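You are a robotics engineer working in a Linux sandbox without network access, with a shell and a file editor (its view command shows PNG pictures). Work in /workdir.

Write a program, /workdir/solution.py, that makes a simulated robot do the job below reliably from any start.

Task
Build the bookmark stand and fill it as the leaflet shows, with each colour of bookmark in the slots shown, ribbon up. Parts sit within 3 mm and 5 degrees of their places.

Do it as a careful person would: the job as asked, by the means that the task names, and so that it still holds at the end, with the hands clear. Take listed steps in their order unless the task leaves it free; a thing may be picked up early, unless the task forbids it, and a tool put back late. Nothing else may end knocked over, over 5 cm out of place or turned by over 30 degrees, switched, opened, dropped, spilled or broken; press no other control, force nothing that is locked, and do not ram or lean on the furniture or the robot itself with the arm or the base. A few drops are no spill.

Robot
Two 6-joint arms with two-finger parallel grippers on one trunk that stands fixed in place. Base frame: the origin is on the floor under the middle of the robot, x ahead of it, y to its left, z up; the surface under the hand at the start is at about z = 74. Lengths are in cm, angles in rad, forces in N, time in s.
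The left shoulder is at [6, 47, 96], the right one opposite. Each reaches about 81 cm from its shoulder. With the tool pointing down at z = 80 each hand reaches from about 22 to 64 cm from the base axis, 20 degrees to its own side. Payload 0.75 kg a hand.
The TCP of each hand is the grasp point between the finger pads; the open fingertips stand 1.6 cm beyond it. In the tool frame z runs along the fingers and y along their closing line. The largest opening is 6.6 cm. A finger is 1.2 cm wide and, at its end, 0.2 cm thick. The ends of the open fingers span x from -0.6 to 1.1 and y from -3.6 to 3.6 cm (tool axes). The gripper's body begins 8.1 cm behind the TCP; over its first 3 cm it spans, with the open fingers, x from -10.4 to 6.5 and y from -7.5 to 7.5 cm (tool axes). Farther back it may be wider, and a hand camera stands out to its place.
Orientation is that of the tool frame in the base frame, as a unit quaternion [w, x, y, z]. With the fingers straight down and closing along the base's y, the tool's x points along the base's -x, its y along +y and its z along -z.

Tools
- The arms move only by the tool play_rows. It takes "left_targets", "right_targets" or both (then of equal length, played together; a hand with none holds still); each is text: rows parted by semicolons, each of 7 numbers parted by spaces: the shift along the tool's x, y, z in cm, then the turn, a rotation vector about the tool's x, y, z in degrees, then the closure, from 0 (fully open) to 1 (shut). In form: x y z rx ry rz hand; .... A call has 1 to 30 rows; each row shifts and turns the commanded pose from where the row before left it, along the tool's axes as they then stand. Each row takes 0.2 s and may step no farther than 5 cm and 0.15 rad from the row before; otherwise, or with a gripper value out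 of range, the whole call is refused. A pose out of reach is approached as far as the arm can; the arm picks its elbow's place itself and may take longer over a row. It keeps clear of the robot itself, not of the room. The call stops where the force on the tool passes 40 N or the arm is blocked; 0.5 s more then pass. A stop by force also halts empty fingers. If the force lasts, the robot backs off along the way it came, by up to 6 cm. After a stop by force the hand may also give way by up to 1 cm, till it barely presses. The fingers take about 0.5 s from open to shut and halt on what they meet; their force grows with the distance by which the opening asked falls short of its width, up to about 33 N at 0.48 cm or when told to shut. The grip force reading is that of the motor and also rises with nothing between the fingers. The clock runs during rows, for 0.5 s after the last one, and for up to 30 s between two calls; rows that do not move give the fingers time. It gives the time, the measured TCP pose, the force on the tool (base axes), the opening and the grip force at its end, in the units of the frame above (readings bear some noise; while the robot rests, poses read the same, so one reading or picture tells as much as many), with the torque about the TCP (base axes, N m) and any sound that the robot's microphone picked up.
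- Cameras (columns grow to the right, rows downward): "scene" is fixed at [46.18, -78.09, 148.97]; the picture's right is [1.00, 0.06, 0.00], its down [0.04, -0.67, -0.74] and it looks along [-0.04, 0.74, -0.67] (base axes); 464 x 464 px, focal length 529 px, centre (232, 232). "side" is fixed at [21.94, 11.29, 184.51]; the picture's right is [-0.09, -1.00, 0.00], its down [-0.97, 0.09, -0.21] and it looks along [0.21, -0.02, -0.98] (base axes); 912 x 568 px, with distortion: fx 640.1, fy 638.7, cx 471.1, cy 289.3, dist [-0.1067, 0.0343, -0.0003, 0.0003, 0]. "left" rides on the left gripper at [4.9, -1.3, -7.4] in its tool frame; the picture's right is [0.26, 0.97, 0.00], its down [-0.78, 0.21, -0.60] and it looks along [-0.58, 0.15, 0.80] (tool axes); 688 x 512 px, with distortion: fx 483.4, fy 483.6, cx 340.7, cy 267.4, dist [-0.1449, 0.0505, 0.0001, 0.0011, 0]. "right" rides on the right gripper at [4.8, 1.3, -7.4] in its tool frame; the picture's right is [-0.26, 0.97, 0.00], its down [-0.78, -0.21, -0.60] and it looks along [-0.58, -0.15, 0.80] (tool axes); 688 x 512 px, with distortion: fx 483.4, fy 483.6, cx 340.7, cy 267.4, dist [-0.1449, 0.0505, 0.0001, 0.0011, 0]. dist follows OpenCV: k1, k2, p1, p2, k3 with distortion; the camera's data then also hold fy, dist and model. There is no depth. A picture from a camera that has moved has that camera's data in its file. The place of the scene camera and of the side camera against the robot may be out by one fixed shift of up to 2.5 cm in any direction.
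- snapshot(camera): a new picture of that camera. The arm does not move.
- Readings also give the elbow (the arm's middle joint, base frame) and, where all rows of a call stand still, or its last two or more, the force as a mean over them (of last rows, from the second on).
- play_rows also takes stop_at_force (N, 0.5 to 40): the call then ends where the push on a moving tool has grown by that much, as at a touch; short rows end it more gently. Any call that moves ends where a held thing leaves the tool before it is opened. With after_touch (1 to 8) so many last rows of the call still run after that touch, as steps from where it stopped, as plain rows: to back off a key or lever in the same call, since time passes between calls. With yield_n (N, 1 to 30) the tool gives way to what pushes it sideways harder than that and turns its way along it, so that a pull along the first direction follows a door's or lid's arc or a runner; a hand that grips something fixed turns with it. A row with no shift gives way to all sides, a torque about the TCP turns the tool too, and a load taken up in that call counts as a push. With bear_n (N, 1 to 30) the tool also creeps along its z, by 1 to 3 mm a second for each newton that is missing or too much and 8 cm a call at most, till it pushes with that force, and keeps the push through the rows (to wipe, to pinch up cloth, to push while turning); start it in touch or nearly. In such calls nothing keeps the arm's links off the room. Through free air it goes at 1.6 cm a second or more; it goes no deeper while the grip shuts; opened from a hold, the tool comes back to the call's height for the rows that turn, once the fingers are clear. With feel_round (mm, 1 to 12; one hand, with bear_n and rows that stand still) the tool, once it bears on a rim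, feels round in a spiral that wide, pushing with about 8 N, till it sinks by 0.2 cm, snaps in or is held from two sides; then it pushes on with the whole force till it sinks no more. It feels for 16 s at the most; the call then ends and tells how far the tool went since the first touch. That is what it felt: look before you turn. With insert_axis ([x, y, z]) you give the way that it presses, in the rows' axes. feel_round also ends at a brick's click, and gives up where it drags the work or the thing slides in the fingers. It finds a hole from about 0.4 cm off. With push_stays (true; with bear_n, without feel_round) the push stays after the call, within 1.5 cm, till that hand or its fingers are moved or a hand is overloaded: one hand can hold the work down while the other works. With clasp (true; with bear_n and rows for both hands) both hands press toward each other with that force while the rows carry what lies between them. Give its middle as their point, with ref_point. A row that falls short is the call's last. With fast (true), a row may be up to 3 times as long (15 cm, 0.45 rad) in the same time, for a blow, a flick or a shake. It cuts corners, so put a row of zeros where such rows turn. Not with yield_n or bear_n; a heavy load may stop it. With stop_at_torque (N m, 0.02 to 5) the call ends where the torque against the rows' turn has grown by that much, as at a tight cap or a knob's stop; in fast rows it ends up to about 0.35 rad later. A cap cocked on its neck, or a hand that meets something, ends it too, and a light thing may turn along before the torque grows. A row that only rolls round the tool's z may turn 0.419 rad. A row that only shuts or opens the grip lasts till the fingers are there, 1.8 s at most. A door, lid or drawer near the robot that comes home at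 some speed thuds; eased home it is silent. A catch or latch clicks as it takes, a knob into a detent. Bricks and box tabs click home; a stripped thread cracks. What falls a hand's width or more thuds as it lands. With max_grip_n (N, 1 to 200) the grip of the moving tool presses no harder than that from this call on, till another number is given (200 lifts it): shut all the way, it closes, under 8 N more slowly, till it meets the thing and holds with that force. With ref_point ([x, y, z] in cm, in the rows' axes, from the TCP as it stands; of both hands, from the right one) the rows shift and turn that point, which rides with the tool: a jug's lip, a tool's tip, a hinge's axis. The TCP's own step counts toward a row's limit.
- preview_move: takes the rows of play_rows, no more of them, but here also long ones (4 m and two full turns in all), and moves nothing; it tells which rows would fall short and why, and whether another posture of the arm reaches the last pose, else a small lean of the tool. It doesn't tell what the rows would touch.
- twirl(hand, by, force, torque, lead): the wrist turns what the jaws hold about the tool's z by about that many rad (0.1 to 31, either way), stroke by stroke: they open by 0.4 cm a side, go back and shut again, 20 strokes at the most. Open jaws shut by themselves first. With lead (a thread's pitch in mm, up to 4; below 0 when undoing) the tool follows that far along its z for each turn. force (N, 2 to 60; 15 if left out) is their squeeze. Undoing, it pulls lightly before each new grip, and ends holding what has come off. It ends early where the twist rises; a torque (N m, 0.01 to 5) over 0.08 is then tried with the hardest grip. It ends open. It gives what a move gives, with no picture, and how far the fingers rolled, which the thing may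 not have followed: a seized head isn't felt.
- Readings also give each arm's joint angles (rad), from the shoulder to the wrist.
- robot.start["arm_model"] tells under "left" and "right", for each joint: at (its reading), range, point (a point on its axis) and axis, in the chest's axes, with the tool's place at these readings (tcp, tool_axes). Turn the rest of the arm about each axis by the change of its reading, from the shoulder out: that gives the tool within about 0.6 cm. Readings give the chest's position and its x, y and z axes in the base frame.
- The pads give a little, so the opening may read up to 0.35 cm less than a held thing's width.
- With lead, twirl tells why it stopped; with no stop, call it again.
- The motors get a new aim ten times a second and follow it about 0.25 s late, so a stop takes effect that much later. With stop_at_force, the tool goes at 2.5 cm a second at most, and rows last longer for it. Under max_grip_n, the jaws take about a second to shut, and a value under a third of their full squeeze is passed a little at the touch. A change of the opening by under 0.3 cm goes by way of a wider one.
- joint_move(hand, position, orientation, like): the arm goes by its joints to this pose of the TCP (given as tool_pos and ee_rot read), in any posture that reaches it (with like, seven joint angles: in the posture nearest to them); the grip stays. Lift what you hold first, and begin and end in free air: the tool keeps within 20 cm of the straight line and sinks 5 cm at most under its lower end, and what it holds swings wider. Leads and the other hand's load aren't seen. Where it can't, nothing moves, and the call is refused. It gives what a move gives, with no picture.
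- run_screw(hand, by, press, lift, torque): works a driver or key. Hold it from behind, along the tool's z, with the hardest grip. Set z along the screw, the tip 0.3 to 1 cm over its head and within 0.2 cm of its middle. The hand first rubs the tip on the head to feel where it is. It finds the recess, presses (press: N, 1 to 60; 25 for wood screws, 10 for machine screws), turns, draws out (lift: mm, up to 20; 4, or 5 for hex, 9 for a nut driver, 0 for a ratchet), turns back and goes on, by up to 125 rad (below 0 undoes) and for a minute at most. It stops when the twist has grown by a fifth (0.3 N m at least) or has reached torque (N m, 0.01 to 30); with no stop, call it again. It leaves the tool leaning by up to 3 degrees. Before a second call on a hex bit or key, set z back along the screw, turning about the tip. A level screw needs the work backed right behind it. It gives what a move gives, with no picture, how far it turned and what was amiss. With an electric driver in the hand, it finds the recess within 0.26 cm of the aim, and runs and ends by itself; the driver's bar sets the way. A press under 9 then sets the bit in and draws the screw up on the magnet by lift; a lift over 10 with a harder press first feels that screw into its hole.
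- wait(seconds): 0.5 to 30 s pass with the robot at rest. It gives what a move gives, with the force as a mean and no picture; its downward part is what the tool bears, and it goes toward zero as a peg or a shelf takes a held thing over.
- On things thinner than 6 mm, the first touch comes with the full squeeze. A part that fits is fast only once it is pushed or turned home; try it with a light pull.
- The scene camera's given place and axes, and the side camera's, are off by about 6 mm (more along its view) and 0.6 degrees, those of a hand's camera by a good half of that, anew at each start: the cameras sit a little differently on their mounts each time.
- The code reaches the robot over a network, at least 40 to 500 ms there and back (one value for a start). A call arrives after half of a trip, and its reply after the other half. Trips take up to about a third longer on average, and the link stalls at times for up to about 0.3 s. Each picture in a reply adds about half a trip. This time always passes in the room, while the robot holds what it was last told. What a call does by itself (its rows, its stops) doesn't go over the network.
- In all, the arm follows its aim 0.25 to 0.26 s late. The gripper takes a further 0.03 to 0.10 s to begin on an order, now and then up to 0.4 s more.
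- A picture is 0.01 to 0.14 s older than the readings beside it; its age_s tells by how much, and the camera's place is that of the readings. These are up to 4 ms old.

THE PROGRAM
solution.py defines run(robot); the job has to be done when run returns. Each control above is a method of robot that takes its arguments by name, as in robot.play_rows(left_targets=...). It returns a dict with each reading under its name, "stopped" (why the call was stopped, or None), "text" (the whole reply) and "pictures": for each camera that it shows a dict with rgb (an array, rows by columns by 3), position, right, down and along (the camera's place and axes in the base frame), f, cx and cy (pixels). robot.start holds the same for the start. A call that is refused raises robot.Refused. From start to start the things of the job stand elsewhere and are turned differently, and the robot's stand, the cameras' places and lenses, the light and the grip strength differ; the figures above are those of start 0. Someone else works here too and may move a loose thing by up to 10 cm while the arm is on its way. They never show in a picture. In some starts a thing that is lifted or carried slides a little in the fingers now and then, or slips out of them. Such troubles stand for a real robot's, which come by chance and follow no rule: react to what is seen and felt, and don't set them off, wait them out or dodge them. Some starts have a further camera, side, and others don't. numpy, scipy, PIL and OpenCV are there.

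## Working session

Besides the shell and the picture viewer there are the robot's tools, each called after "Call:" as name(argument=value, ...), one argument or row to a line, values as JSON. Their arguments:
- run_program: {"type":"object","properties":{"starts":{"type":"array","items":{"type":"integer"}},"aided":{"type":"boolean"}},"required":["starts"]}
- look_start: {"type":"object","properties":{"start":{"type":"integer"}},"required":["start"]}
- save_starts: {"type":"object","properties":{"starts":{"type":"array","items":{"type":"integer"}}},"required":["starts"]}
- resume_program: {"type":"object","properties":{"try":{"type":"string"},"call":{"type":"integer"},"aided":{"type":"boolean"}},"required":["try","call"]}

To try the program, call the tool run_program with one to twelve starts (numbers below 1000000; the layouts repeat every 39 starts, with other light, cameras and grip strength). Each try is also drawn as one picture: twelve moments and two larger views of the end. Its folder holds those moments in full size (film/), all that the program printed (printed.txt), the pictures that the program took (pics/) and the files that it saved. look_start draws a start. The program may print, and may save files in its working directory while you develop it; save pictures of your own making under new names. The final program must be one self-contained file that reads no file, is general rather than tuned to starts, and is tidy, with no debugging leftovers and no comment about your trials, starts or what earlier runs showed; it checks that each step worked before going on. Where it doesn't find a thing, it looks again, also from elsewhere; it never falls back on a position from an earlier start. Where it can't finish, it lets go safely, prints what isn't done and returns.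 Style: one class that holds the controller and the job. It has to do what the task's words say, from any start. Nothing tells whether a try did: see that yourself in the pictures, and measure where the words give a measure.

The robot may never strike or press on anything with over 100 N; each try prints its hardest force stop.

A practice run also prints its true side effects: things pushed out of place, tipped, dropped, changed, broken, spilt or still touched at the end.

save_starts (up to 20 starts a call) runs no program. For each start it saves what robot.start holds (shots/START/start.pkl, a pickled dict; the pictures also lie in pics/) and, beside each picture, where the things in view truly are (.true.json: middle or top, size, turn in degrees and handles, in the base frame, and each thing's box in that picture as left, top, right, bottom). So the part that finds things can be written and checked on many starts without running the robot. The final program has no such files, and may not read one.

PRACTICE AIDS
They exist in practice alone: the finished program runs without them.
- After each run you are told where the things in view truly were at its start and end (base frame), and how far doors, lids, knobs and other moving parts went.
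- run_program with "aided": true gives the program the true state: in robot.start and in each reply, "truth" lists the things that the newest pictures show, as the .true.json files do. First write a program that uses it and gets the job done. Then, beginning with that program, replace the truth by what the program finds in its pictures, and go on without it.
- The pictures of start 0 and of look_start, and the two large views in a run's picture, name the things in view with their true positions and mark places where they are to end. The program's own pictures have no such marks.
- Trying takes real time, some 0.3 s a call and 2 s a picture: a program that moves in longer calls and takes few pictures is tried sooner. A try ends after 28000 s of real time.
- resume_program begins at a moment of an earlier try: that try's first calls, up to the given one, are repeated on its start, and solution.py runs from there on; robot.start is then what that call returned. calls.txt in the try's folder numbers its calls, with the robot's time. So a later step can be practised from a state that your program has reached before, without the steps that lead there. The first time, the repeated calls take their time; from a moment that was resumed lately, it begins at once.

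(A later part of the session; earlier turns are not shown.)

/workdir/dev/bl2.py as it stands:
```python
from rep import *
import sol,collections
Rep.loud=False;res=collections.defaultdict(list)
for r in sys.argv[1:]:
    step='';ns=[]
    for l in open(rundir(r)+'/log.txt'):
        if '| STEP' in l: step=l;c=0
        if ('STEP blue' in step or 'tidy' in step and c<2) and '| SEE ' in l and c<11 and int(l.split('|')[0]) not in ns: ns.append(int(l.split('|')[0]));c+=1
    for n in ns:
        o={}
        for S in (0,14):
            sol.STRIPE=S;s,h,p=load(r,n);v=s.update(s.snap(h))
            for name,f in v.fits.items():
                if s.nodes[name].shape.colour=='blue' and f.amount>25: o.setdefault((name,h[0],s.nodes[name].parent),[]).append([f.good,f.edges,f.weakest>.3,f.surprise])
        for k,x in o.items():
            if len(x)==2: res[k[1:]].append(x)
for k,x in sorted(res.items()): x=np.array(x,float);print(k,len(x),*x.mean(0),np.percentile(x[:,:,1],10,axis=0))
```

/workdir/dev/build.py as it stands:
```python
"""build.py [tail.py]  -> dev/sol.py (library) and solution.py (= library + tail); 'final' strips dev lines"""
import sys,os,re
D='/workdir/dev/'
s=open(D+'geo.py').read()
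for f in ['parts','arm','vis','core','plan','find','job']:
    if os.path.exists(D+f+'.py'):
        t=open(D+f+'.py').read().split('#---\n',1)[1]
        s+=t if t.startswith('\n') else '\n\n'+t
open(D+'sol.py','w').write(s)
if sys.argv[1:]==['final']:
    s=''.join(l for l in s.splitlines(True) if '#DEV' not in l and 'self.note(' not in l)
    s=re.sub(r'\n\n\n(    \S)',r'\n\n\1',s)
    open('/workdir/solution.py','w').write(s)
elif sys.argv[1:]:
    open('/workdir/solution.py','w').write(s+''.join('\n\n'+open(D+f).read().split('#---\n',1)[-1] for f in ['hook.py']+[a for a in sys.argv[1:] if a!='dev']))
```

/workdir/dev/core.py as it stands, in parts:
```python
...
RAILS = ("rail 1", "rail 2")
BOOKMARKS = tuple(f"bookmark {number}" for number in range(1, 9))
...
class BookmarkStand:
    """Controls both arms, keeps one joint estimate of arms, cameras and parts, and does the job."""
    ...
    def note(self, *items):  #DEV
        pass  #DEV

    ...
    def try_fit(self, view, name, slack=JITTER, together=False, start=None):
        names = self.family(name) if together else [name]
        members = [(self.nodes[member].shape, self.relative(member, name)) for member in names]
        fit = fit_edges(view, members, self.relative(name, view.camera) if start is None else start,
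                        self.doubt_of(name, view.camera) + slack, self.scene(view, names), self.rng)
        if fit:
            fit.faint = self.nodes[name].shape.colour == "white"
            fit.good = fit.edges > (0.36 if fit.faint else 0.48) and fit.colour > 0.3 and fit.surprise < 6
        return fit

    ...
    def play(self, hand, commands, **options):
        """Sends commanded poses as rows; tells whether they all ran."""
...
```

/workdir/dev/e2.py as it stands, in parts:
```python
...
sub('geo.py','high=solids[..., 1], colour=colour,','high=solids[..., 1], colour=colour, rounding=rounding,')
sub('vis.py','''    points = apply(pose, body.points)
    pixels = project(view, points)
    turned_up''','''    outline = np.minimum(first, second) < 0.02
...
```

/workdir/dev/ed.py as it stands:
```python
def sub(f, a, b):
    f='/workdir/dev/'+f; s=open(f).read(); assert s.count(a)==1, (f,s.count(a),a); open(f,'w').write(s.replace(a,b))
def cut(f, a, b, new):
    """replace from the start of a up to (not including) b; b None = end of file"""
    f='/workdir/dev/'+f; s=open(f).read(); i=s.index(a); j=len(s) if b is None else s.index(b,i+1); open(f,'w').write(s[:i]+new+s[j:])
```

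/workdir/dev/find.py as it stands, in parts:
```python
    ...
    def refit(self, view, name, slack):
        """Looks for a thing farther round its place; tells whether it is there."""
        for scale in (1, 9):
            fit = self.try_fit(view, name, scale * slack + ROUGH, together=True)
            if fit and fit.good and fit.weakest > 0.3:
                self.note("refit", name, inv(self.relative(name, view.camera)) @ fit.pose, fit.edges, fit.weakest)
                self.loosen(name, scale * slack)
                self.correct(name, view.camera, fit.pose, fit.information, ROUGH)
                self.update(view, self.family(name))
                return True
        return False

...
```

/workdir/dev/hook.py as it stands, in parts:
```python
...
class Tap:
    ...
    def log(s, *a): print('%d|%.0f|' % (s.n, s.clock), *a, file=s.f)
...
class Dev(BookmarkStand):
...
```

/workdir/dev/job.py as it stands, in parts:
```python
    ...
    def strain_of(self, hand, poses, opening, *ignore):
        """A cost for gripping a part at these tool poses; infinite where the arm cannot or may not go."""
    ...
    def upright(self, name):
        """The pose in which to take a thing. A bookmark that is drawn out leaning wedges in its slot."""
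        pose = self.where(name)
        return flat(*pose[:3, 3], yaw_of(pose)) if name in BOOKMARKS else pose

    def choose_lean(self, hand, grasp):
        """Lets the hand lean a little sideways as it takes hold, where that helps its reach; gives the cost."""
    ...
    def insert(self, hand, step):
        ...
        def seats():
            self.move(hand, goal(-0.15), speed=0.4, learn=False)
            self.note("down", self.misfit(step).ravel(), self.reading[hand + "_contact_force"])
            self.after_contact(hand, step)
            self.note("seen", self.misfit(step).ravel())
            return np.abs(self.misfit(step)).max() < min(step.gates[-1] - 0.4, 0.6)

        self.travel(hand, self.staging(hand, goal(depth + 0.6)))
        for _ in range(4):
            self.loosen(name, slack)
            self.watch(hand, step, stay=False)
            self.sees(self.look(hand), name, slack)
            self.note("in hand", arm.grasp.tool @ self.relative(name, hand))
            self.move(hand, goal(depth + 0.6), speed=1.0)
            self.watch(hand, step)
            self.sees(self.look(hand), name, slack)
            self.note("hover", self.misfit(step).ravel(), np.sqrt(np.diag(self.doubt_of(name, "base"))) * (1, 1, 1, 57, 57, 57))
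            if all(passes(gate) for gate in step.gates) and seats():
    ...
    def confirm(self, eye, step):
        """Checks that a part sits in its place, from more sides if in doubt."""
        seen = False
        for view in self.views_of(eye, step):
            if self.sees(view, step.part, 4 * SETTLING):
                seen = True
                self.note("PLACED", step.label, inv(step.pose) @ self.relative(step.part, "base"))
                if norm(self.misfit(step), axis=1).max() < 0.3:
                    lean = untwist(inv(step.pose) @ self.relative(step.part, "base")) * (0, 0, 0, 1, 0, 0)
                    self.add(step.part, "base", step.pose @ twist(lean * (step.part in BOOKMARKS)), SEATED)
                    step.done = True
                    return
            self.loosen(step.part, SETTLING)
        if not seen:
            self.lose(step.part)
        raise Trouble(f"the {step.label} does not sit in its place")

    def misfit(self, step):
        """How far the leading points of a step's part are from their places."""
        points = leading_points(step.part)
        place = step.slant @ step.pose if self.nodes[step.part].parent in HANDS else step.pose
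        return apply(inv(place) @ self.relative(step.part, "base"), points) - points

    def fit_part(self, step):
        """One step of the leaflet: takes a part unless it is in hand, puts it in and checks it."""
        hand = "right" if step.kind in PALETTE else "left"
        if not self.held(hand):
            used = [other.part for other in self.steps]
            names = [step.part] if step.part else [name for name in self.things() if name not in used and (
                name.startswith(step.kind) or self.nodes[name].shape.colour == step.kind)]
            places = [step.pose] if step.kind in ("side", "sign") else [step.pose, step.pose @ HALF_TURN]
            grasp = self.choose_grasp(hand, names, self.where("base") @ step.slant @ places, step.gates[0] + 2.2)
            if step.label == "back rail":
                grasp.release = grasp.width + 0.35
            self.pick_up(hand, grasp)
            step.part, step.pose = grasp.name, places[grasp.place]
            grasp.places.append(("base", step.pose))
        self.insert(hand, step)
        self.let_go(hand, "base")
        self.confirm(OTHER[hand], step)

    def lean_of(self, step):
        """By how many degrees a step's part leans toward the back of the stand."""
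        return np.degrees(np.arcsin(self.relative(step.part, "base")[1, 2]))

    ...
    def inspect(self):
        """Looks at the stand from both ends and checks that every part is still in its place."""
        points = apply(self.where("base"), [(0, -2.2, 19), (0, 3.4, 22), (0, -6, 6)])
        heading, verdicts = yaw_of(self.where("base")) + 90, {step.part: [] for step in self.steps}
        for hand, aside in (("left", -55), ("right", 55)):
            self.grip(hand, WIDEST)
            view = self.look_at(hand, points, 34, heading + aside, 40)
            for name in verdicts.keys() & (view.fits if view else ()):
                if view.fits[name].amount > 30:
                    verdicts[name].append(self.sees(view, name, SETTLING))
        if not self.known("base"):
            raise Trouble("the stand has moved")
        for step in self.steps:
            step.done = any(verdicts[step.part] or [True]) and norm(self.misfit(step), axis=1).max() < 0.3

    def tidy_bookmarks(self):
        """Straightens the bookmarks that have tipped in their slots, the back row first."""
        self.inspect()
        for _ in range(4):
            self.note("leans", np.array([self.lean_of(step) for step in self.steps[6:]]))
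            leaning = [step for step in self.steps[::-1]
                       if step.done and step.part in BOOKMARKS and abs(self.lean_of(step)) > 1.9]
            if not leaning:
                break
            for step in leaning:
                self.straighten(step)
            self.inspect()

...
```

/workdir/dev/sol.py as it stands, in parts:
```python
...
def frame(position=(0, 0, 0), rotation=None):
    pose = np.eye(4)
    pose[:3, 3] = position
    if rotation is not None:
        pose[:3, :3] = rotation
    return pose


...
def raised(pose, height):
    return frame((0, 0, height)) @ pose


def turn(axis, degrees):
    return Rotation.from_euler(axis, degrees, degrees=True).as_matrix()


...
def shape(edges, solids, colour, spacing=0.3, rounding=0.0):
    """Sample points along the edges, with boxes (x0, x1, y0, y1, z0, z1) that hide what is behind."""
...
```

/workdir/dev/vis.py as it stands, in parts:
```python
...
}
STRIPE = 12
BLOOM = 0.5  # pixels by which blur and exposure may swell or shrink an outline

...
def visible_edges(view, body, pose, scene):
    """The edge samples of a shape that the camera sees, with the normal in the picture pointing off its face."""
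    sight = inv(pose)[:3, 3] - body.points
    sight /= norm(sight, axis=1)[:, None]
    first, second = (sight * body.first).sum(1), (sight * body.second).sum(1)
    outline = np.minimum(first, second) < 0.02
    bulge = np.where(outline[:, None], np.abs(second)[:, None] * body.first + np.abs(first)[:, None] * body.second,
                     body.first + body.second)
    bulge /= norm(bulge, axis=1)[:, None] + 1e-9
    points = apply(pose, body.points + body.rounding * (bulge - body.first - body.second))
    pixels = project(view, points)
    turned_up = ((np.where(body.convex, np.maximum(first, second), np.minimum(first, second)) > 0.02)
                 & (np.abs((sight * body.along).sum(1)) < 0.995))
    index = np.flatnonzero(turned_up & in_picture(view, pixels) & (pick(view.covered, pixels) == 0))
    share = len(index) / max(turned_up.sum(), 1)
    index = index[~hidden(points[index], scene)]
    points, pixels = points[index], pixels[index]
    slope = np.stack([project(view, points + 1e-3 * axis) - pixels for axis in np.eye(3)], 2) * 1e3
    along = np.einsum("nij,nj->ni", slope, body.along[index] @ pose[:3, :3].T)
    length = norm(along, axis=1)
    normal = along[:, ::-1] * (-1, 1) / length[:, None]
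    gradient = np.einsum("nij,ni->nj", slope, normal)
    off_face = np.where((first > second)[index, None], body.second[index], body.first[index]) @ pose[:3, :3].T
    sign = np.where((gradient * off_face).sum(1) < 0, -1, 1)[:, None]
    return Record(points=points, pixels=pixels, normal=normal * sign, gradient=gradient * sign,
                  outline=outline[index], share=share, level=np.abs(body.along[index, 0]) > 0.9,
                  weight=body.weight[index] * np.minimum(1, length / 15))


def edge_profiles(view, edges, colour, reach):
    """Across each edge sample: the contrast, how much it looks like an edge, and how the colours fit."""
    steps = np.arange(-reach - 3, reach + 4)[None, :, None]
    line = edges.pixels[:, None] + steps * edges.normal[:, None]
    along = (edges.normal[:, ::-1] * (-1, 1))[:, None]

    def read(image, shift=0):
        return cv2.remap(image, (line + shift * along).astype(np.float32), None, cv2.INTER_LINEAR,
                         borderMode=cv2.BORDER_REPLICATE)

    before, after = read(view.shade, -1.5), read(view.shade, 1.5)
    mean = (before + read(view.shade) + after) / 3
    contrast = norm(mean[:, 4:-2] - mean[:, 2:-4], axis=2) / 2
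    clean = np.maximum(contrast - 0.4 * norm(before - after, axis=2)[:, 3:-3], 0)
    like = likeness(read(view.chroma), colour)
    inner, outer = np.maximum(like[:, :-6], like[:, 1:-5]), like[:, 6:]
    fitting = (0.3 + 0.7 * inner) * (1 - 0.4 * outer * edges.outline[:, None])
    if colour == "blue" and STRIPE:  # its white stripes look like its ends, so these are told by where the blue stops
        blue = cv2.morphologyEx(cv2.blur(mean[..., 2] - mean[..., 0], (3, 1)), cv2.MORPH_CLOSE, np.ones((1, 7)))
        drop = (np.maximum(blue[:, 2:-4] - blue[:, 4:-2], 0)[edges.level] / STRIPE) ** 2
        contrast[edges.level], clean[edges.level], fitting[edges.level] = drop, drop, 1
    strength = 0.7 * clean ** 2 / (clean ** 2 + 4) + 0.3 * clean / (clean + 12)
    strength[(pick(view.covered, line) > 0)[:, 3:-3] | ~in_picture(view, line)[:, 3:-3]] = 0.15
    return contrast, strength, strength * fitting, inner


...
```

```bash
cd /workdir/dev; export OMP_NUM_THREADS=1; cat > e.py <<'E'
from ed import *
sub('vis.py','''level=np.abs(body.along[index, 0]) > 0.9,''','''striped=striped[index],''')
sub('vis.py','''    turned_up = ((np''','''    striped = (np.abs(body.along[:, 0]) > 0.9) & (body.colour == "blue") & bool(STRIPE)
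    turned_up = ((np''')
sub('vis.py''','''[:6],'''.sum(1)) < 0.995))''','''.sum(1)) < 0.995) & (outline | ~striped))''')
sub('vis.py','''if colour == "blue" and STRIPE:  # its white stripes look like its ends, so these are told by where the blue stops''','''if edges.striped.any():  # a blue bookmark's stripes look like its ends, so these are told by where the blue stops''')
s=open('vis.py').read().replace('edges.level','edges.striped');open('vis.py','w').write(s)
sub('find.py','''if fit and fit.good and fit.weakest > 0.3:''','''if fit and fit.good and (fit.weakest > 0.3 or self.nodes[name].shape.colour == "blue"):''')
E
python3 e.py; python3 build.py dev; sed -i 's/(0,14)/(0,12)/' bl2.py; sed -i 's/e\.level/e.striped/' prof.py
(python3 bl2.py 030_{78,79,80,83,84} > /tmp/a.txt 2>&1 & python3 bl2.py 030_{85,86,87,88,89} > /tmp/b.txt 2>&1; wait); cat /tmp/a.txt /tmp/b.txt; for r in 027 029; do for d in ../runs/${r}_*; do awk -v d=$d '/\| STEP/{if(c>6)print d,s,c;s=$0;c=0} /\| entry/{c++}' $d/log.txt; done; done; ./lg 030_88 | tail -12 | cut -c1-150
```

```text
('l', 'base') 40 [0.97 0.66 0.97 0.58] [0.97 0.61 0.8  0.51] [0.58 0.55]
('l', 'holder') 13 [1.   0.73 0.92 0.3 ] [1.   0.7  0.85 0.27] [0.64 0.63]
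('l', 'right') 54 [0.96 0.77 0.93 0.91] [0.96 0.73 0.74 0.83] [0.67 0.65]
('r', 'base') 10 [1.   0.69 1.   0.55] [1.   0.63 1.   0.51] [0.62 0.59]
('r', 'holder') 1 [0.   0.15 0.   0.61] [0.   0.42 1.   1.33] [0.15 0.42]
('l', 'base') 36 [1.   0.66 0.97 0.58] [0.97 0.63 0.92 0.57] [0.59 0.56]
('l', 'holder') 15 [1.   0.71 0.8  0.42] [0.87 0.64 0.67 0.4 ] [0.57 0.47]
('l', 'right') 40 [0.95 0.75 0.9  0.77] [0.95 0.74 0.9  0.81] [0.63 0.66]
('r', 'base') 10 [1.   0.73 1.   0.48] [1.   0.66 1.   0.38] [0.68 0.62]
../runs/027_start25 306|504| STEP blue bookmark of the front row 17
../runs/027_start27 102|200| STEP back rail 7
../runs/027_start31 378|660| STEP yellow bookmark of the back row 8
../runs/027_start31 460|774| STEP blue bookmark of the back row 17
../runs/027_start32 344|569| STEP blue bookmark of the front row 19
543 nudge bookmark 6 -1.935 -.287 .53 -.019 5
552 nudge bookmark 8 -2.091 -.368 .38 .009 4
561 leans [2.12 1.14 2.08 2. 1.33 1.12 .37 -1.12]
574 nudge bookmark 3 2.004 -.226 .45 .038 3
584 nudge bookmark 2 2.114 -.346 .45 -.052 0
594 leans [-1.15 1.55 2.05 4.61 1.47 -4.28 .49 -1.28]
602 nudge bookmark 6 -2.904 -.405 .53 .013 5
615 nudge bookmark 3 4.626 -.34 .53 .099 3
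621 refit side 1 [0. 0. -0. .12 -.04 -.02] .586 .482
625 STEP retire
629 DONE ['yellow bookmark of the front row']
629 END real 890 cpu 72  File "/workdir/dev/e.py", line 5
    sub('vis.py''','''[:6],'''.sum(1)) < 0.995))''','''.sum(1)) < 0.995) & (outline | ~striped))''')
                                              ^
SyntaxError: unmatched ')'
```

```bash
cd /workdir/dev; export OMP_NUM_THREADS=1; sed -i "s/sub('vis.py''','''\[:6\],/sub('vis.py',/" e.py; python3 e.py; python3 build.py dev
(python3 bl2.py 030_{78,79,80,83,84} > /tmp/a.txt 2>&1 & python3 bl2.py 030_{85,86,87,88,89} > /tmp/b.txt 2>&1; wait); cat /tmp/a.txt /tmp/b.txt; ./lg 030_88 | grep -E "PLACED|leans|nudge" | cut -c1-150;  grep -E '^(5[5-9].|6..)\|.*SEE' ../runs/030_start88/log.txt | grep -oE '^[0-9]+\||SEE .|!?bm[32] [^;]*' | tr '\n' ' '
```

```text
('l', 'base') 40 [0.97 0.66 0.97 0.58] [1.   0.69 0.97 0.51] [0.58 0.6 ]
('l', 'holder') 10 [1.   0.75 0.9  0.35] [1.   0.76 1.   0.27] [0.65 0.69]
('l', 'right') 54 [0.96 0.77 0.93 0.91] [0.96 0.75 0.76 0.84] [0.67 0.67]
('r', 'base') 10 [1.   0.69 1.   0.55] [1.   0.74 1.   0.45] [0.62 0.69]
('r', 'holder') 1 [0.   0.15 0.   0.61] [0.   0.4  1.   1.31] [0.15 0.4 ]
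('l', 'base') 36 [1.   0.66 0.97 0.58] [1.   0.7  1.   0.54] [0.59 0.6 ]
('l', 'holder') 14 [1.   0.72 0.86 0.44] [1.   0.7  0.71 0.43] [0.6  0.56]
('l', 'right') 40 [0.95 0.75 0.9  0.77] [0.95 0.77 0.9  0.8 ] [0.63 0.7 ]
('r', 'base') 10 [1.   0.73 1.   0.48] [1.   0.78 1.   0.34] [0.68 0.73]
94 PLACED right side [-.07 -.04 .05 -.07 -.1 .12]
118 PLACED left side [.01 -.07 .01 .15 .21 -.09]
146 PLACED back board [-.05 .02 -.06 .18 .03 .04]
177 PLACED back rail [-.05 .17 -.04 3.41 .22 -.09]
207 PLACED front rail [.03 -.11 -.05 -.61 -.08 .1]
235 PLACED sign [.01 -.06 .24 -2.05 .28 .3]
237 PLACED sign [.01 -.1 .18 -2.77 .25 .38]
262 PLACED green bookmark of the front row [-.09 -.12 .04 -1.2 .17 .26]
290 PLACED pink bookmark of the front row [.05 -.06 -0. 2.58 .34 .09]
316 PLACED yellow bookmark of the front row [-.17 .03 .05 3.98 .56 .06]
342 PLACED blue bookmark of the front row [-.05 .06 -.06 1.49 .31 -.24]
368 PLACED yellow bookmark of the back row [-.08 .12 -.2 -1.33 1.03 -.38]
394 PLACED blue bookmark of the back row [.02 -.05 -.01 -2.16 -.1 -.26]
422 PLACED green bookmark of the back row [-.08 .13 .11 .38 1.21 -.37]
447 PLACED pink bookmark of the back row [-.11 .03 .01 3.08 .1 .12]
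454 leans [1.67 -4.55 -4.69 -2.27 3.39 2.83 .12 -3.08]
464 nudge bookmark 5 -3.084 -.322 .45 -.046 7
475 nudge bookmark 6 2.823 -.306 .45 .093 5
484 nudge bookmark 8 3.371 -.319 .53 -.062 4
493 nudge bookmark 3 -1.841 -.35 .45 .079 3
504 nudge bookmark 1 -3.121 -.279 .38 -.026 2
514 nudge bookmark 4 -4.151 -.409 .45 .135 1
523 leans [1.88 1.07 -3.12 1.86 -2.09 -1.94 .48 1.93]
532 nudge bookmark 5 1.942 -.312 .53 .12 7
543 nudge bookmark 6 -1.935 -.287 .53 -.019 5
552 nudge bookmark 8 -2.091 -.368 .38 .009 4
561 leans [2.12 1.14 2.08 2. 1.33 1.12 .37 -1.12]
574 nudge bookmark 3 2.004 -.226 .45 .038 3
584 nudge bookmark 2 2.114 -.346 .45 -.052 0
594 leans [-1.15 1.55 2.05 4.61 1.47 -4.28 .49 -1.28]
602 nudge bookmark 6 -2.904 -.405 .53 .013 5
615 nudge bookmark 3 4.626 -.34 .53 .099 3
550| SEE l bm2 0.65/0.61/0.89/59/0.4(-0.3 -0.1 0.1 y1 t2/2) 558| SEE l bm2 0.68/0.63/0.84/96/0.4(-0.3 -0.1 0.1 y1 t2/2) bm3 0.80/0.58/0.73/76/0.9(-0.2 -0.0 0.0 y1 t2/2) 561| SEE r bm3 0.70/0.66/0.86/95/0.2(-0.2 -0.0 0.0 y1 t2/2) bm2 0.72/0.69/0.72/78/0.6(-0.2 -0.1 0.1 y1 t2/2) 569| SEE r 582| SEE l 590| SEE l bm2 0.70/0.52/0.81/95/1.5(-0.2 -0.1 0.1 y-0 t1/1) bm3 0.78/0.67/0.69/67/1.0(-0.1 -0.1 0.0 y-0 t5/5) 594| SEE r bm3 0.70/0.65/0.83/103/0.5(-0.2 -0.1 -0.0 y-0 t5/5) bm2 0.63/0.58/0.87/80/0.3(-0.2 -0.1 0.1 y-0 t1/1) 600| SEE l 610| SEE r 621| SEE l bm2 0.70/0.58/0.82/93/0.6(-0.2 -0.1 0.1 y-0 t1/1) bm3 0.76/0.66/0.78/77/1.5(-0.2 -0.0 0.0 y1 t1/1) 621| SEE l 625| SEE r bm3 0.72/0.66/0.84/95/0.9(-0.2 -0.1 0.0 y1 t1/1) bm2 0.63/0.50/0.85/81/0.1(-0.2 -0.1 0.1 y-0 t1/1) 
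```

```bash
cd /workdir/dev; export OMP_NUM_THREADS=1; K=0.9 C=2 python3 rep.py 030_88:590 594 621 625
```

```text
(no output)
```

View /workdir/my/m.jpg

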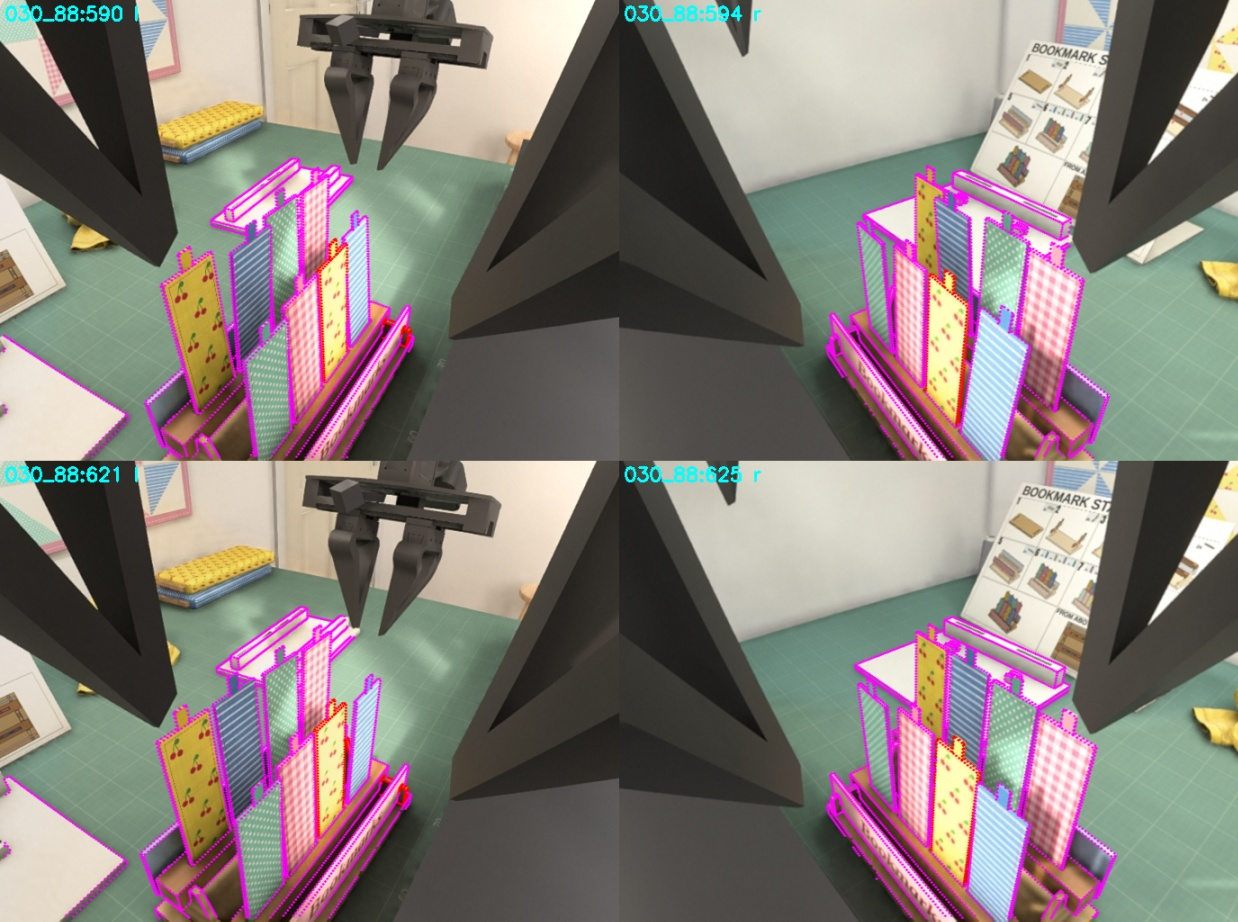

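```bash
cd /workdir/dev; export OMP_NUM_THREADS=1; grep -E 'SEE' ../runs/030_start88/log.txt | grep -oE '^[0-9]+\||!?bm1 [^;(]*' | tr '\n' ' ' | grep -oE '[0-9]+\| !?bm1 [^ ]*' | tr '\n' ' '; python3 - <<'E'
import glob,re,numpy as np
rows=[]
for f in glob.glob('/workdir/runs/0[23][079]_*/log.txt'):
    if '020_' in f or '030_start82' in f: continue
    for m in re.finditer(r'(!?)([a-z]+)[ a-z0-9]* (\d\.\d+)/(\d\.\d+)/(\d\.\d+)/(\d+)/([\d.]+)\((\S+) (\S+) (\S+) y(\S+)',open(f).read()):
        e,w,c,a,s,x,y,z,yw=map(float,m.groups()[2:])
        if c<=.3 and a>25 and e>.45: rows.append((m.group(2),e,c,a,s,round(np.hypot(x,y),1),f[14:25]))
for r in sorted(rows,key=lambda r:r[1]):
    if '88' not in r[-1]: print(*r)
E
```

```text
8| bm1 0.70/0.51/0.38/65/0.8 10| !bm1 0.45/0.40/0.41/75/0.3 52| !bm1 0.87/0.50/0.14/12/0.1 71| bm1 0.64/0.50/0.74/17/0.4 96| !bm1 0.47/0.47/0.90/17/0.6 250| bm1 0.60/0.56/0.58/57/0.4 253| bm1 0.64/0.59/0.59/57/0.4 256| bm1 0.61/0.59/0.59/57/0.4 258| bm1 0.63/0.56/0.58/57/0.4 262| bm1 0.63/0.61/0.57/57/0.3 277| bm1 0.64/0.50/0.46/25/0.4 280| bm1 0.74/0.50/0.46/19/0.1 284| bm1 0.79/0.50/0.48/10/0.1 290| bm1 0.82/0.50/0.30/7/0.0 302| bm1 0.75/0.66/0.72/85/0.8 305| bm1 0.62/0.39/0.57/78/1.9 310| bm1 0.75/0.56/0.64/68/1.1 312| bm1 0.77/0.47/0.64/55/0.5 316| bm1 0.64/0.44/0.76/121/1.6 328| bm1 0.61/0.44/0.62/120/1.6 331| bm1 0.66/0.52/0.63/120/0.7 332| !bm1 0.47/0.42/0.68/26/1.6 336| bm1 0.65/0.42/0.61/120/0.9 338| bm1 0.63/0.53/0.60/120/0.8 342| bm1 0.62/0.48/0.61/120/0.3 355| bm1 0.71/0.49/0.86/96/0.3 358| bm1 0.75/0.50/0.78/25/0.2 362| bm1 0.77/0.50/0.77/25/0.3 364| bm1 0.62/0.50/0.74/25/0.1 368| bm1 0.64/0.38/0.83/44/0.4 383| bm1 0.74/0.49/0.89/29/0.3 394| bm1 0.70/0.60/0.93/64/0.7 407| bm1 0.67/0.64/0.72/83/0.5 408| bm1 0.61/0.42/0.73/73/0.5 410|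 bm1 0.69/0.63/0.81/81/0.3 411| bm1 0.63/0.44/0.86/84/0.3 416| bm1 0.70/0.62/0.83/80/0.2 418| bm1 0.71/0.64/0.85/78/0.5 422| bm1 0.66/0.62/0.83/83/1.4 435| bm1 0.63/0.49/0.80/63/0.6 436| bm1 0.56/0.52/0.81/21/0.2 438| bm1 0.62/0.58/0.85/31/0.5 439| bm1 0.59/0.56/0.64/47/0.3 441| bm1 0.67/0.54/0.89/48/0.2 443| bm1 0.57/0.41/0.90/31/0.2 447| bm1 0.66/0.59/0.78/63/0.6 450| !bm1 0.48/0.42/0.26/86/0.4 454| bm1 0.68/0.52/0.38/91/0.4 460| bm1 0.49/0.36/0.80/75/1.3 473| bm1 0.69/0.65/0.96/76/1.3 502| bm1 0.66/0.53/0.71/45/0.6 520| !bm1 0.64/0.50/0.21/88/1.7 523| !bm1 0.59/0.41/0.20/93/1.3 529| !bm1 0.34/0.33/0.82/52/1.3 541| bm1 0.49/0.33/0.92/56/1.3 558| !bm1 0.73/0.50/0.14/82/0.7 561| !bm1 0.60/0.49/0.17/91/0.2 590| !bm1 0.70/0.44/0.13/85/0.4 594| !bm1 0.65/0.52/0.25/96/0.4 600| bm1 0.60/0.36/0.80/40/0.2 621| !bm1 0.76/0.51/0.12/82/0.4 625| !bm1 0.72/0.53/0.18/89/0.4 rail 0.46 0.29 27.0 0.6 0.4 030_start84
side 0.46 0.22 62.0 0.2 0.6 030_start79
bm 0.46 0.13 31.0 0.1 0.6 030_start87
side 0.46 0.24 61.0 0.3 0.2 027_start25
side 0.46 0.22 62.0 0.3 0.3 027_start25
bm 0.46 0.05 51.0 2.0 0.2 027_start25
rail 0.46 0.15 33.0 0.2 0.3 027_start25
bm 0.47 0.11 26.0 0.4 0.3 030_start80
sign 0.47 0.27 31.0 1.6 0.2 030_start80
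rail 0.47 0.1 40.0 0.8 0.4 027_start29
side 0.47 0.29 49.0 0.2 0.1 029_start19
side 0.47 0.21 62.0 0.4 0.2 027_start25
rail 0.47 0.3 38.0 0.2 0.2 027_start25
rail 0.48 0.1 56.0 0.2 0.1 027_start30
side 0.48 0.26 44.0 0.2 0.3 027_start27
side 0.48 0.3 59.0 0.1 0.5 030_start86
side 0.48 0.23 63.0 0.5 0.2 027_start25
side 0.48 0.23 62.0 0.4 0.3 027_start25
base 0.49 0.29 27.0 0.3 0.1 027_start30
rail 0.49 0.27 62.0 0.4 0.2 027_start30
side 0.49 0.15 27.0 0.0 0.5 030_start87
side 0.49 0.22 62.0 0.4 0.1 027_start25
side 0.49 0.22 62.0 0.3 0.1 027_start25
rail 0.49 0.15 39.0 0.3 0.4 029_start37
side 0.49 0.28 66.0 1.4 0.3 027_start23
rail 0.5 0.24 26.0 0.2 0.2 030_start80
bm 0.5 0.29 28.0 0.2 0.1 027_start30
side 0.5 0.21 53.0 0.1 0.0 030_start78
rail 0.5 0.25 46.0 0.3 0.6 030_start87
side 0.5 0.25 59.0 0.2 0.5 030_start86
side 0.5 0.22 59.0 0.2 0.2 029_start34
side 0.5 0.21 61.0 0.1 0.2 027_start25
side 0.5 0.22 61.0 0.4 0.1 027_start25
side 0.5 0.22 61.0 0.3 0.2 027_start25
side 0.5 0.22 62.0 0.1 0.3 027_start25
rail 0.5 0.17 34.0 0.2 0.3 027_start25
side 0.5 0.29 60.0 0.2 0.4 027_start25
rail 0.5 0.2 39.0 0.7 0.2 027_start25
side 0.5 0.15 59.0 0.1 0.2 027_start25
rail 0.5 0.26 54.0 1.0 0.2 029_start28
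side 0.5 0.3 60.0 0.1 0.4 030_start85
side 0.51 0.29 41.0 0.1 0.3 027_start31
side 0.51 0.24 28.0 0.3 0.1 029_start19
side 0.51 0.21 60.0 0.5 0.3 027_start25
side 0.51 0.23 60.0 0.5 0.2 027_start25
side 0.51 0.23 62.0 0.4 0.2 027_start25
side 0.51 0.23 61.0 0.3 0.2 027_start25
rail 0.51 0.07 39.0 0.6 0.4 030_start85
bm 0.51 0.15 30.0 0.1 0.4 029_start37
side 0.52 0.29 34.0 0.6 0.2 030_start80
side 0.52 0.29 49.0 0.1 0.1 029_start33
side 0.52 0.22 61.0 0.3 0.3 027_start25
side 0.52 0.22 63.0 0.4 0.3 027_start25
side 0.52 0.23 62.0 0.5 0.2 027_start25
rail 0.52 0.17 33.0 0.3 0.3 027_start25
bm 0.52 0.22 46.0 0.1 0.5 029_start37
rail 0.52 0.2 33.0 0.1 0.3 027_start23
rail 0.53 0.27 70.0 0.9 0.4 029_start35
side 0.53 0.24 29.0 0.2 0.6 030_start87
side 0.53 0.23 61.0 0.2 0.2 027_start25
side 0.53 0.19 62.0 0.4 0.2 027_start25
side 0.53 0.2 61.0 0.3 0.3 027_start25
side 0.53 0.22 63.0 0.4 0.1 027_start25
side 0.53 0.25 63.0 0.5 0.2 027_start25
side 0.53 0.21 62.0 0.4 0.2 027_start25
side 0.53 0.23 62.0 0.2 0.3 027_start25
bm 0.53 0.23 36.0 0.1 0.2 029_start21
side 0.54 0.17 34.0 0.2 0.1 030_start80
side 0.54 0.28 68.0 0.2 0.2 030_start80
side 0.54 0.3 39.0 0.2 0.1 030_start80
base 0.54 0.26 33.0 0.5 0.2 027_start29
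side 0.54 0.15 41.0 0.1 0.2 029_start34
rail 0.54 0.29 67.0 0.5 0.1 027_start32
side 0.54 0.2 60.0 0.3 0.2 027_start25
side 0.54 0.22 62.0 0.6 0.2 027_start25
side 0.54 0.22 63.0 0.5 0.2 027_start25
side 0.54 0.22 63.0 0.5 0.2 027_start25
bm 0.54 0.24 46.0 0.1 0.5 029_start37
side 0.55 0.19 34.0 0.2 0.1 030_start80
bm 0.55 0.29 35.0 0.2 0.1 027_start30
side 0.55 0.24 80.0 0.3 0.4 030_start79
side 0.55 0.27 60.0 0.1 0.5 030_start86
bm 0.55 0.25 29.0 0.2 0.6 029_start38
side 0.55 0.23 64.0 0.5 0.1 027_start25
side 0.55 0.22 62.0 0.3 0.3 027_start25
side 0.55 0.2 62.0 0.4 0.2 027_start25
rail 0.55 0.3 58.0 1.2 0.4 030_start85
rail 0.55 0.21 39.0 1.1 0.3 030_start83
bm 0.55 0.18 46.0 0.2 0.5 029_start37
bm 0.56 0.23 39.0 0.3 0.1 030_start78
rail 0.56 0.3 35.0 0.6 0.2 027_start29
side 0.56 0.18 30.0 0.4 0.3 027_start27
side 0.56 0.16 40.0 0.1 0.2 029_start34
side 0.56 0.27 47.0 0.1 0.1 029_start34
rail 0.56 0.25 44.0 0.6 0.1 029_start34
bm 0.56 0.26 30.0 0.2 0.6 029_start38
side 0.56 0.23 62.0 0.5 0.2 027_start25
side 0.56 0.22 69.0 0.2 0.3 027_start25
side 0.56 0.21 48.0 0.1 0.2 027_start25
bm 0.56 0.26 53.0 0.2 0.4 029_start37
rail 0.56 0.21 32.0 0.1 0.3 027_start23
rail 0.57 0.2 33.0 1.3 0.6 030_start87
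side 0.57 0.21 62.0 0.3 0.2 027_start25
sign 0.57 0.24 63.0 0.2 0.4 027_start25
side 0.57 0.19 48.0 0.1 0.2 027_start25
side 0.57 0.28 50.0 0.1 0.1 029_start20
bm 0.57 0.22 46.0 0.1 0.5 029_start37
side 0.58 0.28 34.0 0.6 0.1 029_start34
side 0.58 0.28 44.0 0.2 0.1 029_start34
rail 0.58 0.28 40.0 0.3 0.1 029_start19
bm 0.58 0.27 36.0 0.3 0.3 027_start25
side 0.59 0.26 28.0 0.3 0.1 030_start80
side 0.59 0.3 39.0 0.2 0.1 030_start80
bm 0.59 0.3 45.0 0.2 0.3 027_start29
side 0.59 0.29 30.0 0.2 0.2 027_start29
rail 0.59 0.28 57.0 1.2 0.4 027_start29
bm 0.59 0.21 26.0 0.2 0.6 029_start38
side 0.59 0.22 61.0 0.5 0.2 027_start25
side 0.59 0.23 51.0 0.3 0.2 027_start25
side 0.6 0.29 29.0 0.2 0.1 030_start80
rail 0.6 0.25 26.0 0.2 0.3 030_start80
side 0.6 0.3 52.0 0.2 0.5 030_start87
side 0.6 0.3 53.0 0.1 0.5 030_start86
side 0.61 0.28 39.0 0.2 0.0 030_start80
side 0.61 0.24 30.0 0.3 0.5 029_start36
side 0.61 0.29 26.0 0.1 0.3 027_start31
l 0.61 0.3 30.0 0.1 0.2 027_start29
back 0.61 0.27 35.0 0.6 0.3 027_start27
rail 0.61 0.29 57.0 0.5 0.2 027_start32
side 0.61 0.22 62.0 0.4 0.3 027_start25
side 0.61 0.27 49.0 0.1 0.1 029_start20
side 0.61 0.29 43.0 0.1 0.1 029_start20
side 0.61 0.25 42.0 0.1 0.3 030_start83
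side 0.62 0.26 40.0 0.1 0.1 030_start80
side 0.62 0.26 47.0 0.1 0.4 030_start86
bm 0.62 0.23 29.0 0.2 0.6 029_start38
bm 0.62 0.2 26.0 0.2 0.6 029_start38
side 0.62 0.24 62.0 0.6 0.2 027_start25
side 0.62 0.2 34.0 0.7 0.2 027_start25
side 0.63 0.3 30.0 0.4 0.2 030_start80
r 0.63 0.3 35.0 0.3 0.1 027_start30
back 0.63 0.16 51.0 0.4 0.1 030_start78
bm 0.63 0.25 34.0 0.1 0.3 027_start31
bm 0.63 0.25 29.0 0.1 0.6 029_start38
rail 0.63 0.18 49.0 0.3 0.3 027_start25
rail 0.63 0.29 46.0 1.0 0.4 030_start85
rail 0.63 0.14 54.0 0.4 0.4 029_start21
rail 0.64 0.2 47.0 1.4 0.4 027_start29
side 0.64 0.3 49.0 0.1 0.5 030_start86
bm 0.64 0.21 26.0 0.2 0.6 029_start38
bm 0.65 0.16 31.0 0.1 0.4 029_start37
side 0.66 0.28 45.0 0.5 0.4 029_start35
side 0.66 0.26 75.0 1.1 0.2 027_start25
side 0.66 0.27 39.0 0.1 0.3 027_start25
side 0.67 0.3 54.0 0.6 0.2 030_start80
rail 0.68 0.06 53.0 0.2 0.3 029_start33
rail 0.68 0.25 45.0 0.3 0.3 029_start35
rail 0.68 0.27 41.0 0.2 0.1 029_start34
side 0.69 0.27 28.0 0.2 0.1 030_start80
side 0.69 0.29 39.0 0.2 0.1 030_start80
side 0.69 0.26 30.0 0.5 0.2 027_start32
rail 0.69 0.23 33.0 0.9 0.4 030_start83
rail 0.69 0.29 51.0 0.7 0.1 030_start89
rail 0.7 0.21 40.0 0.5 0.3 029_start36
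side 0.7 0.28 36.0 0.3 0.1 027_start30
rail 0.7 0.14 37.0 1.3 0.4 027_start29
rail 0.7 0.25 45.0 0.8 0.1 029_start19
side 0.7 0.29 41.0 0.1 0.2 027_start32
rail 0.7 0.16 66.0 0.3 0.3 029_start21
side 0.71 0.27 32.0 0.4 0.5 029_start36
side 0.72 0.24 27.0 0.2 0.2 030_start80
rail 0.72 0.28 75.0 0.2 0.2 029_start34
rail 0.73 0.23 60.0 0.6 0.3 029_start36
bm 0.73 0.18 52.0 0.2 0.4 029_start35
rail 0.73 0.29 58.0 1.0 0.1 029_start20
bm 0.73 0.27 53.0 0.5 0.3 030_start85
rail 0.73 0.29 32.0 1.4 0.4 030_start83
side 0.74 0.23 26.0 0.3 0.1 030_start80
rail 0.74 0.28 62.0 0.2 0.4 030_start79
rail 0.74 0.17 39.0 0.5 0.5 029_start37
rail 0.75 0.24 57.0 0.9 0.3 029_start33
rail 0.75 0.22 45.0 0.3 0.1 029_start19
bm 0.75 0.28 44.0 0.2 0.0 029_start20
side 0.76 0.24 26.0 0.2 0.1 030_start80
side 0.76 0.22 26.0 0.3 0.2 030_start80
side 0.76 0.3 32.0 0.3 0.1 029_start19
rail 0.76 0.29 63.0 1.4 0.6 029_start38
side 0.77 0.18 26.0 0.2 0.1 030_start80
rail 0.77 0.25 26.0 0.1 0.2 030_start80
rail 0.77 0.27 39.0 0.3 0.4 030_start79
rail 0.77 0.28 101.0 0.6 0.1 029_start34
side 0.77 0.25 39.0 0.3 0.3 027_start25
base 0.78 0.25 26.0 0.5 0.2 030_start80
rail 0.78 0.25 27.0 0.1 0.2 030_start80
rail 0.78 0.24 27.0 0.2 0.2 030_start80
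side 0.78 0.3 60.0 0.3 0.3 027_start25
side 0.78 0.26 38.0 0.4 0.3 027_start25
bm 0.78 0.29 51.0 0.3 0.1 030_start89
rail 0.79 0.28 46.0 0.6 0.1 029_start19
rail 0.8 0.26 27.0 0.2 0.2 030_start80
side 0.8 0.25 26.0 0.2 0.3 027_start25
rail 0.8 0.28 45.0 0.4 0.1 030_start89
rail 0.81 0.28 31.0 0.7 0.3 029_start36
bm 0.81 0.27 50.0 0.4 0.3 029_start35
side 0.81 0.28 39.0 0.2 0.3 027_start25
rail 0.82 0.26 87.0 0.6 0.3 027_start30
rail 0.82 0.21 58.0 0.4 0.4 027_start29
rail 0.82 0.22 58.0 0.4 0.5 027_start29
rail 0.83 0.28 38.0 0.2 0.4 030_start79
rail 0.84 0.25 40.0 0.6 0.3 029_start36
base 0.84 0.27 34.0 0.6 0.4 027_start31
rail 0.84 0.22 50.0 0.4 0.4 030_start79
rail 0.84 0.27 37.0 0.5 0.4 030_start79
rail 0.85 0.2 57.0 0.3 0.4 027_start29
rail 0.85 0.24 43.0 0.4 0.2 027_start27
base 0.86 0.29 26.0 0.8 0.3 027_start31
rail 0.86 0.27 39.0 0.8 0.4 030_start79
rail 0.86 0.27 56.0 0.4 0.2 030_start89
rail 0.87 0.29 53.0 0.5 0.5 030_start79
rail 0.87 0.18 54.0 0.9 0.4 029_start21
rail 0.88 0.18 82.0 0.3 0.4 027_start29
rail 0.89 0.17 42.0 0.3 0.4 027_start31
rail 0.89 0.26 54.0 0.3 0.1 029_start20
rail 0.89 0.17 48.0 0.3 0.4 029_start37
rail 0.89 0.29 44.0 0.3 0.1 030_start89
rail 0.9 0.27 60.0 0.5 0.2 027_start27
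rail 0.9 0.1 45.0 0.4 0.2 027_start27
rail 0.91 0.19 38.0 0.3 0.4 027_start31
rail 0.91 0.1 46.0 0.4 0.1 027_start27
rail 0.91 0.28 44.0 0.3 0.1 030_start89
rail 0.92 0.1 46.0 0.3 0.1 027_start27
rail 0.92 0.19 50.0 0.3 0.1 029_start20
rail 0.92 0.24 32.0 0.5 0.3 030_start83
rail 0.93 0.11 55.0 0.4 0.2 027_start27
rail 0.93 0.08 41.0 0.1 0.1 029_start20
rail 0.93 0.08 41.0 0.1 0.1 029_start20
rail 0.93 0.17 54.0 0.4 0.3 029_start21
base 0.94 0.23 26.0 0.5 0.4 029_start36
rail 0.94 0.17 42.0 0.4 0.4 027_start31
rail 0.94 0.08 40.0 0.1 0.1 029_start20
rail 0.94 0.27 45.0 0.4 0.4 029_start37
base 0.95 0.21 28.0 0.5 0.4 029_start33
base 0.97 0.26 26.0 0.6 0.4 029_start36
base 0.98 0.26 26.0 0.6 0.5 030_start86
base 0.98 0.08 26.0 0.2 0.3 027_start25
bm 0.99 0.25 33.0 0.5 0.5 029_start37
rack 1.0 0.3 26.0 0.5 0.2 027_start32
```

```bash
cd /workdir/dev; export OMP_NUM_THREADS=1; cat > e.py <<'E'
from ed import *
sub('vis.py','STRIPE = 12\n','')
sub('vis.py',' & bool(STRIPE)','')
sub('vis.py','/ STRIPE) ** 2','/ 12) ** 2')
sub('core.py','''            fit.good = fit.edges > (0.36 if fit.faint else 0.48) and fit.colour > 0.3 and fit.surprise < 6
''','''            washed_out = not together and fit.edges > 0.6 and fit.colour > 0.08  # by sunlight or shadow
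            fit.good = (fit.edges > (0.36 if fit.faint else 0.48) and (fit.colour > 0.3 or washed_out)
                        and fit.surprise < 6)
''')
sub('job.py','''if norm(self.misfit(step), axis=1).max() < 0.3:
                    lean''','''if self.sits(step):
                    lean''')
sub('job.py','''or [True]) and norm(self.misfit(step), axis=1).max() < 0.3''','''or [True]) and self.sits(step)''')
sub('job.py','''    def fit_part(self, step):''','''    def sits(self, step):
        """Whether a part is in its place. A bookmark's foot cannot be seen there, but its slot leaves it no play."""
        return norm(self.misfit(step) * ((0.6, 0.6, 1) if step.part in BOOKMARKS else 1), axis=1).max() < 0.3

    def fit_part(self, step):''')
sub('job.py','''        for _ in range(4):
            self.note("leans"''','''        for limit in (1.9, 1.9, 2.1, 2.1, 2.2, 2.3):
            self.note("leans"''')
sub('job.py','abs(self.lean_of(step)) > 1.9]','abs(self.lean_of(step)) > limit]')
E
python3 e.py; cat build.py; cat > exp10.py <<'E'
def _lean(s, hand, grasp):
    if grasp.name in RAILS and grasp.lean and s.steps[3].done:
        least = np.inf
        for lean in (-12, 12):
            tool = frame(grasp.point, turn("x", lean)) @ frame(-grasp.point) @ grasp.tool
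            start = s.upright(grasp.name) @ tool
            cost = s.strain_of(hand, np.array([start, raised(start, 4)]), grasp.opening, grasp.name)
            if cost < least: least, grasp.taking = cost, tool
        if least < 9: return least
    return BookmarkStand.choose_lean(s, hand, grasp)
Dev.choose_lean = _lean
E
python3 build.py exp10.py
```

```text
"""build.py [tail.py]  -> dev/sol.py (library) and solution.py (= library + tail); 'final' strips dev lines"""
import sys,os,re
D='/workdir/dev/'
s=open(D+'geo.py').read()
for f in ['parts','arm','vis','core','plan','find','job']:
    if os.path.exists(D+f+'.py'):
        t=open(D+f+'.py').read().split('#---\n',1)[1]
        s+=t if t.startswith('\n') else '\n\n'+t
open(D+'sol.py','w').write(s)
if sys.argv[1:]==['final']:
    s=''.join(l for l in s.splitlines(True) if '#DEV' not in l and 'self.note(' not in l)
    s=re.sub(r'\n\n\n(    \S)',r'\n\n\1',s)
    open('/workdir/solution.py','w').write(s)
elif sys.argv[1:]:
    open('/workdir/solution.py','w').write(s+''.join('\n\n'+open(D+f).read().split('#---\n',1)[-1] for f in ['hook.py']+[a for a in sys.argv[1:] if a!='dev']))
```

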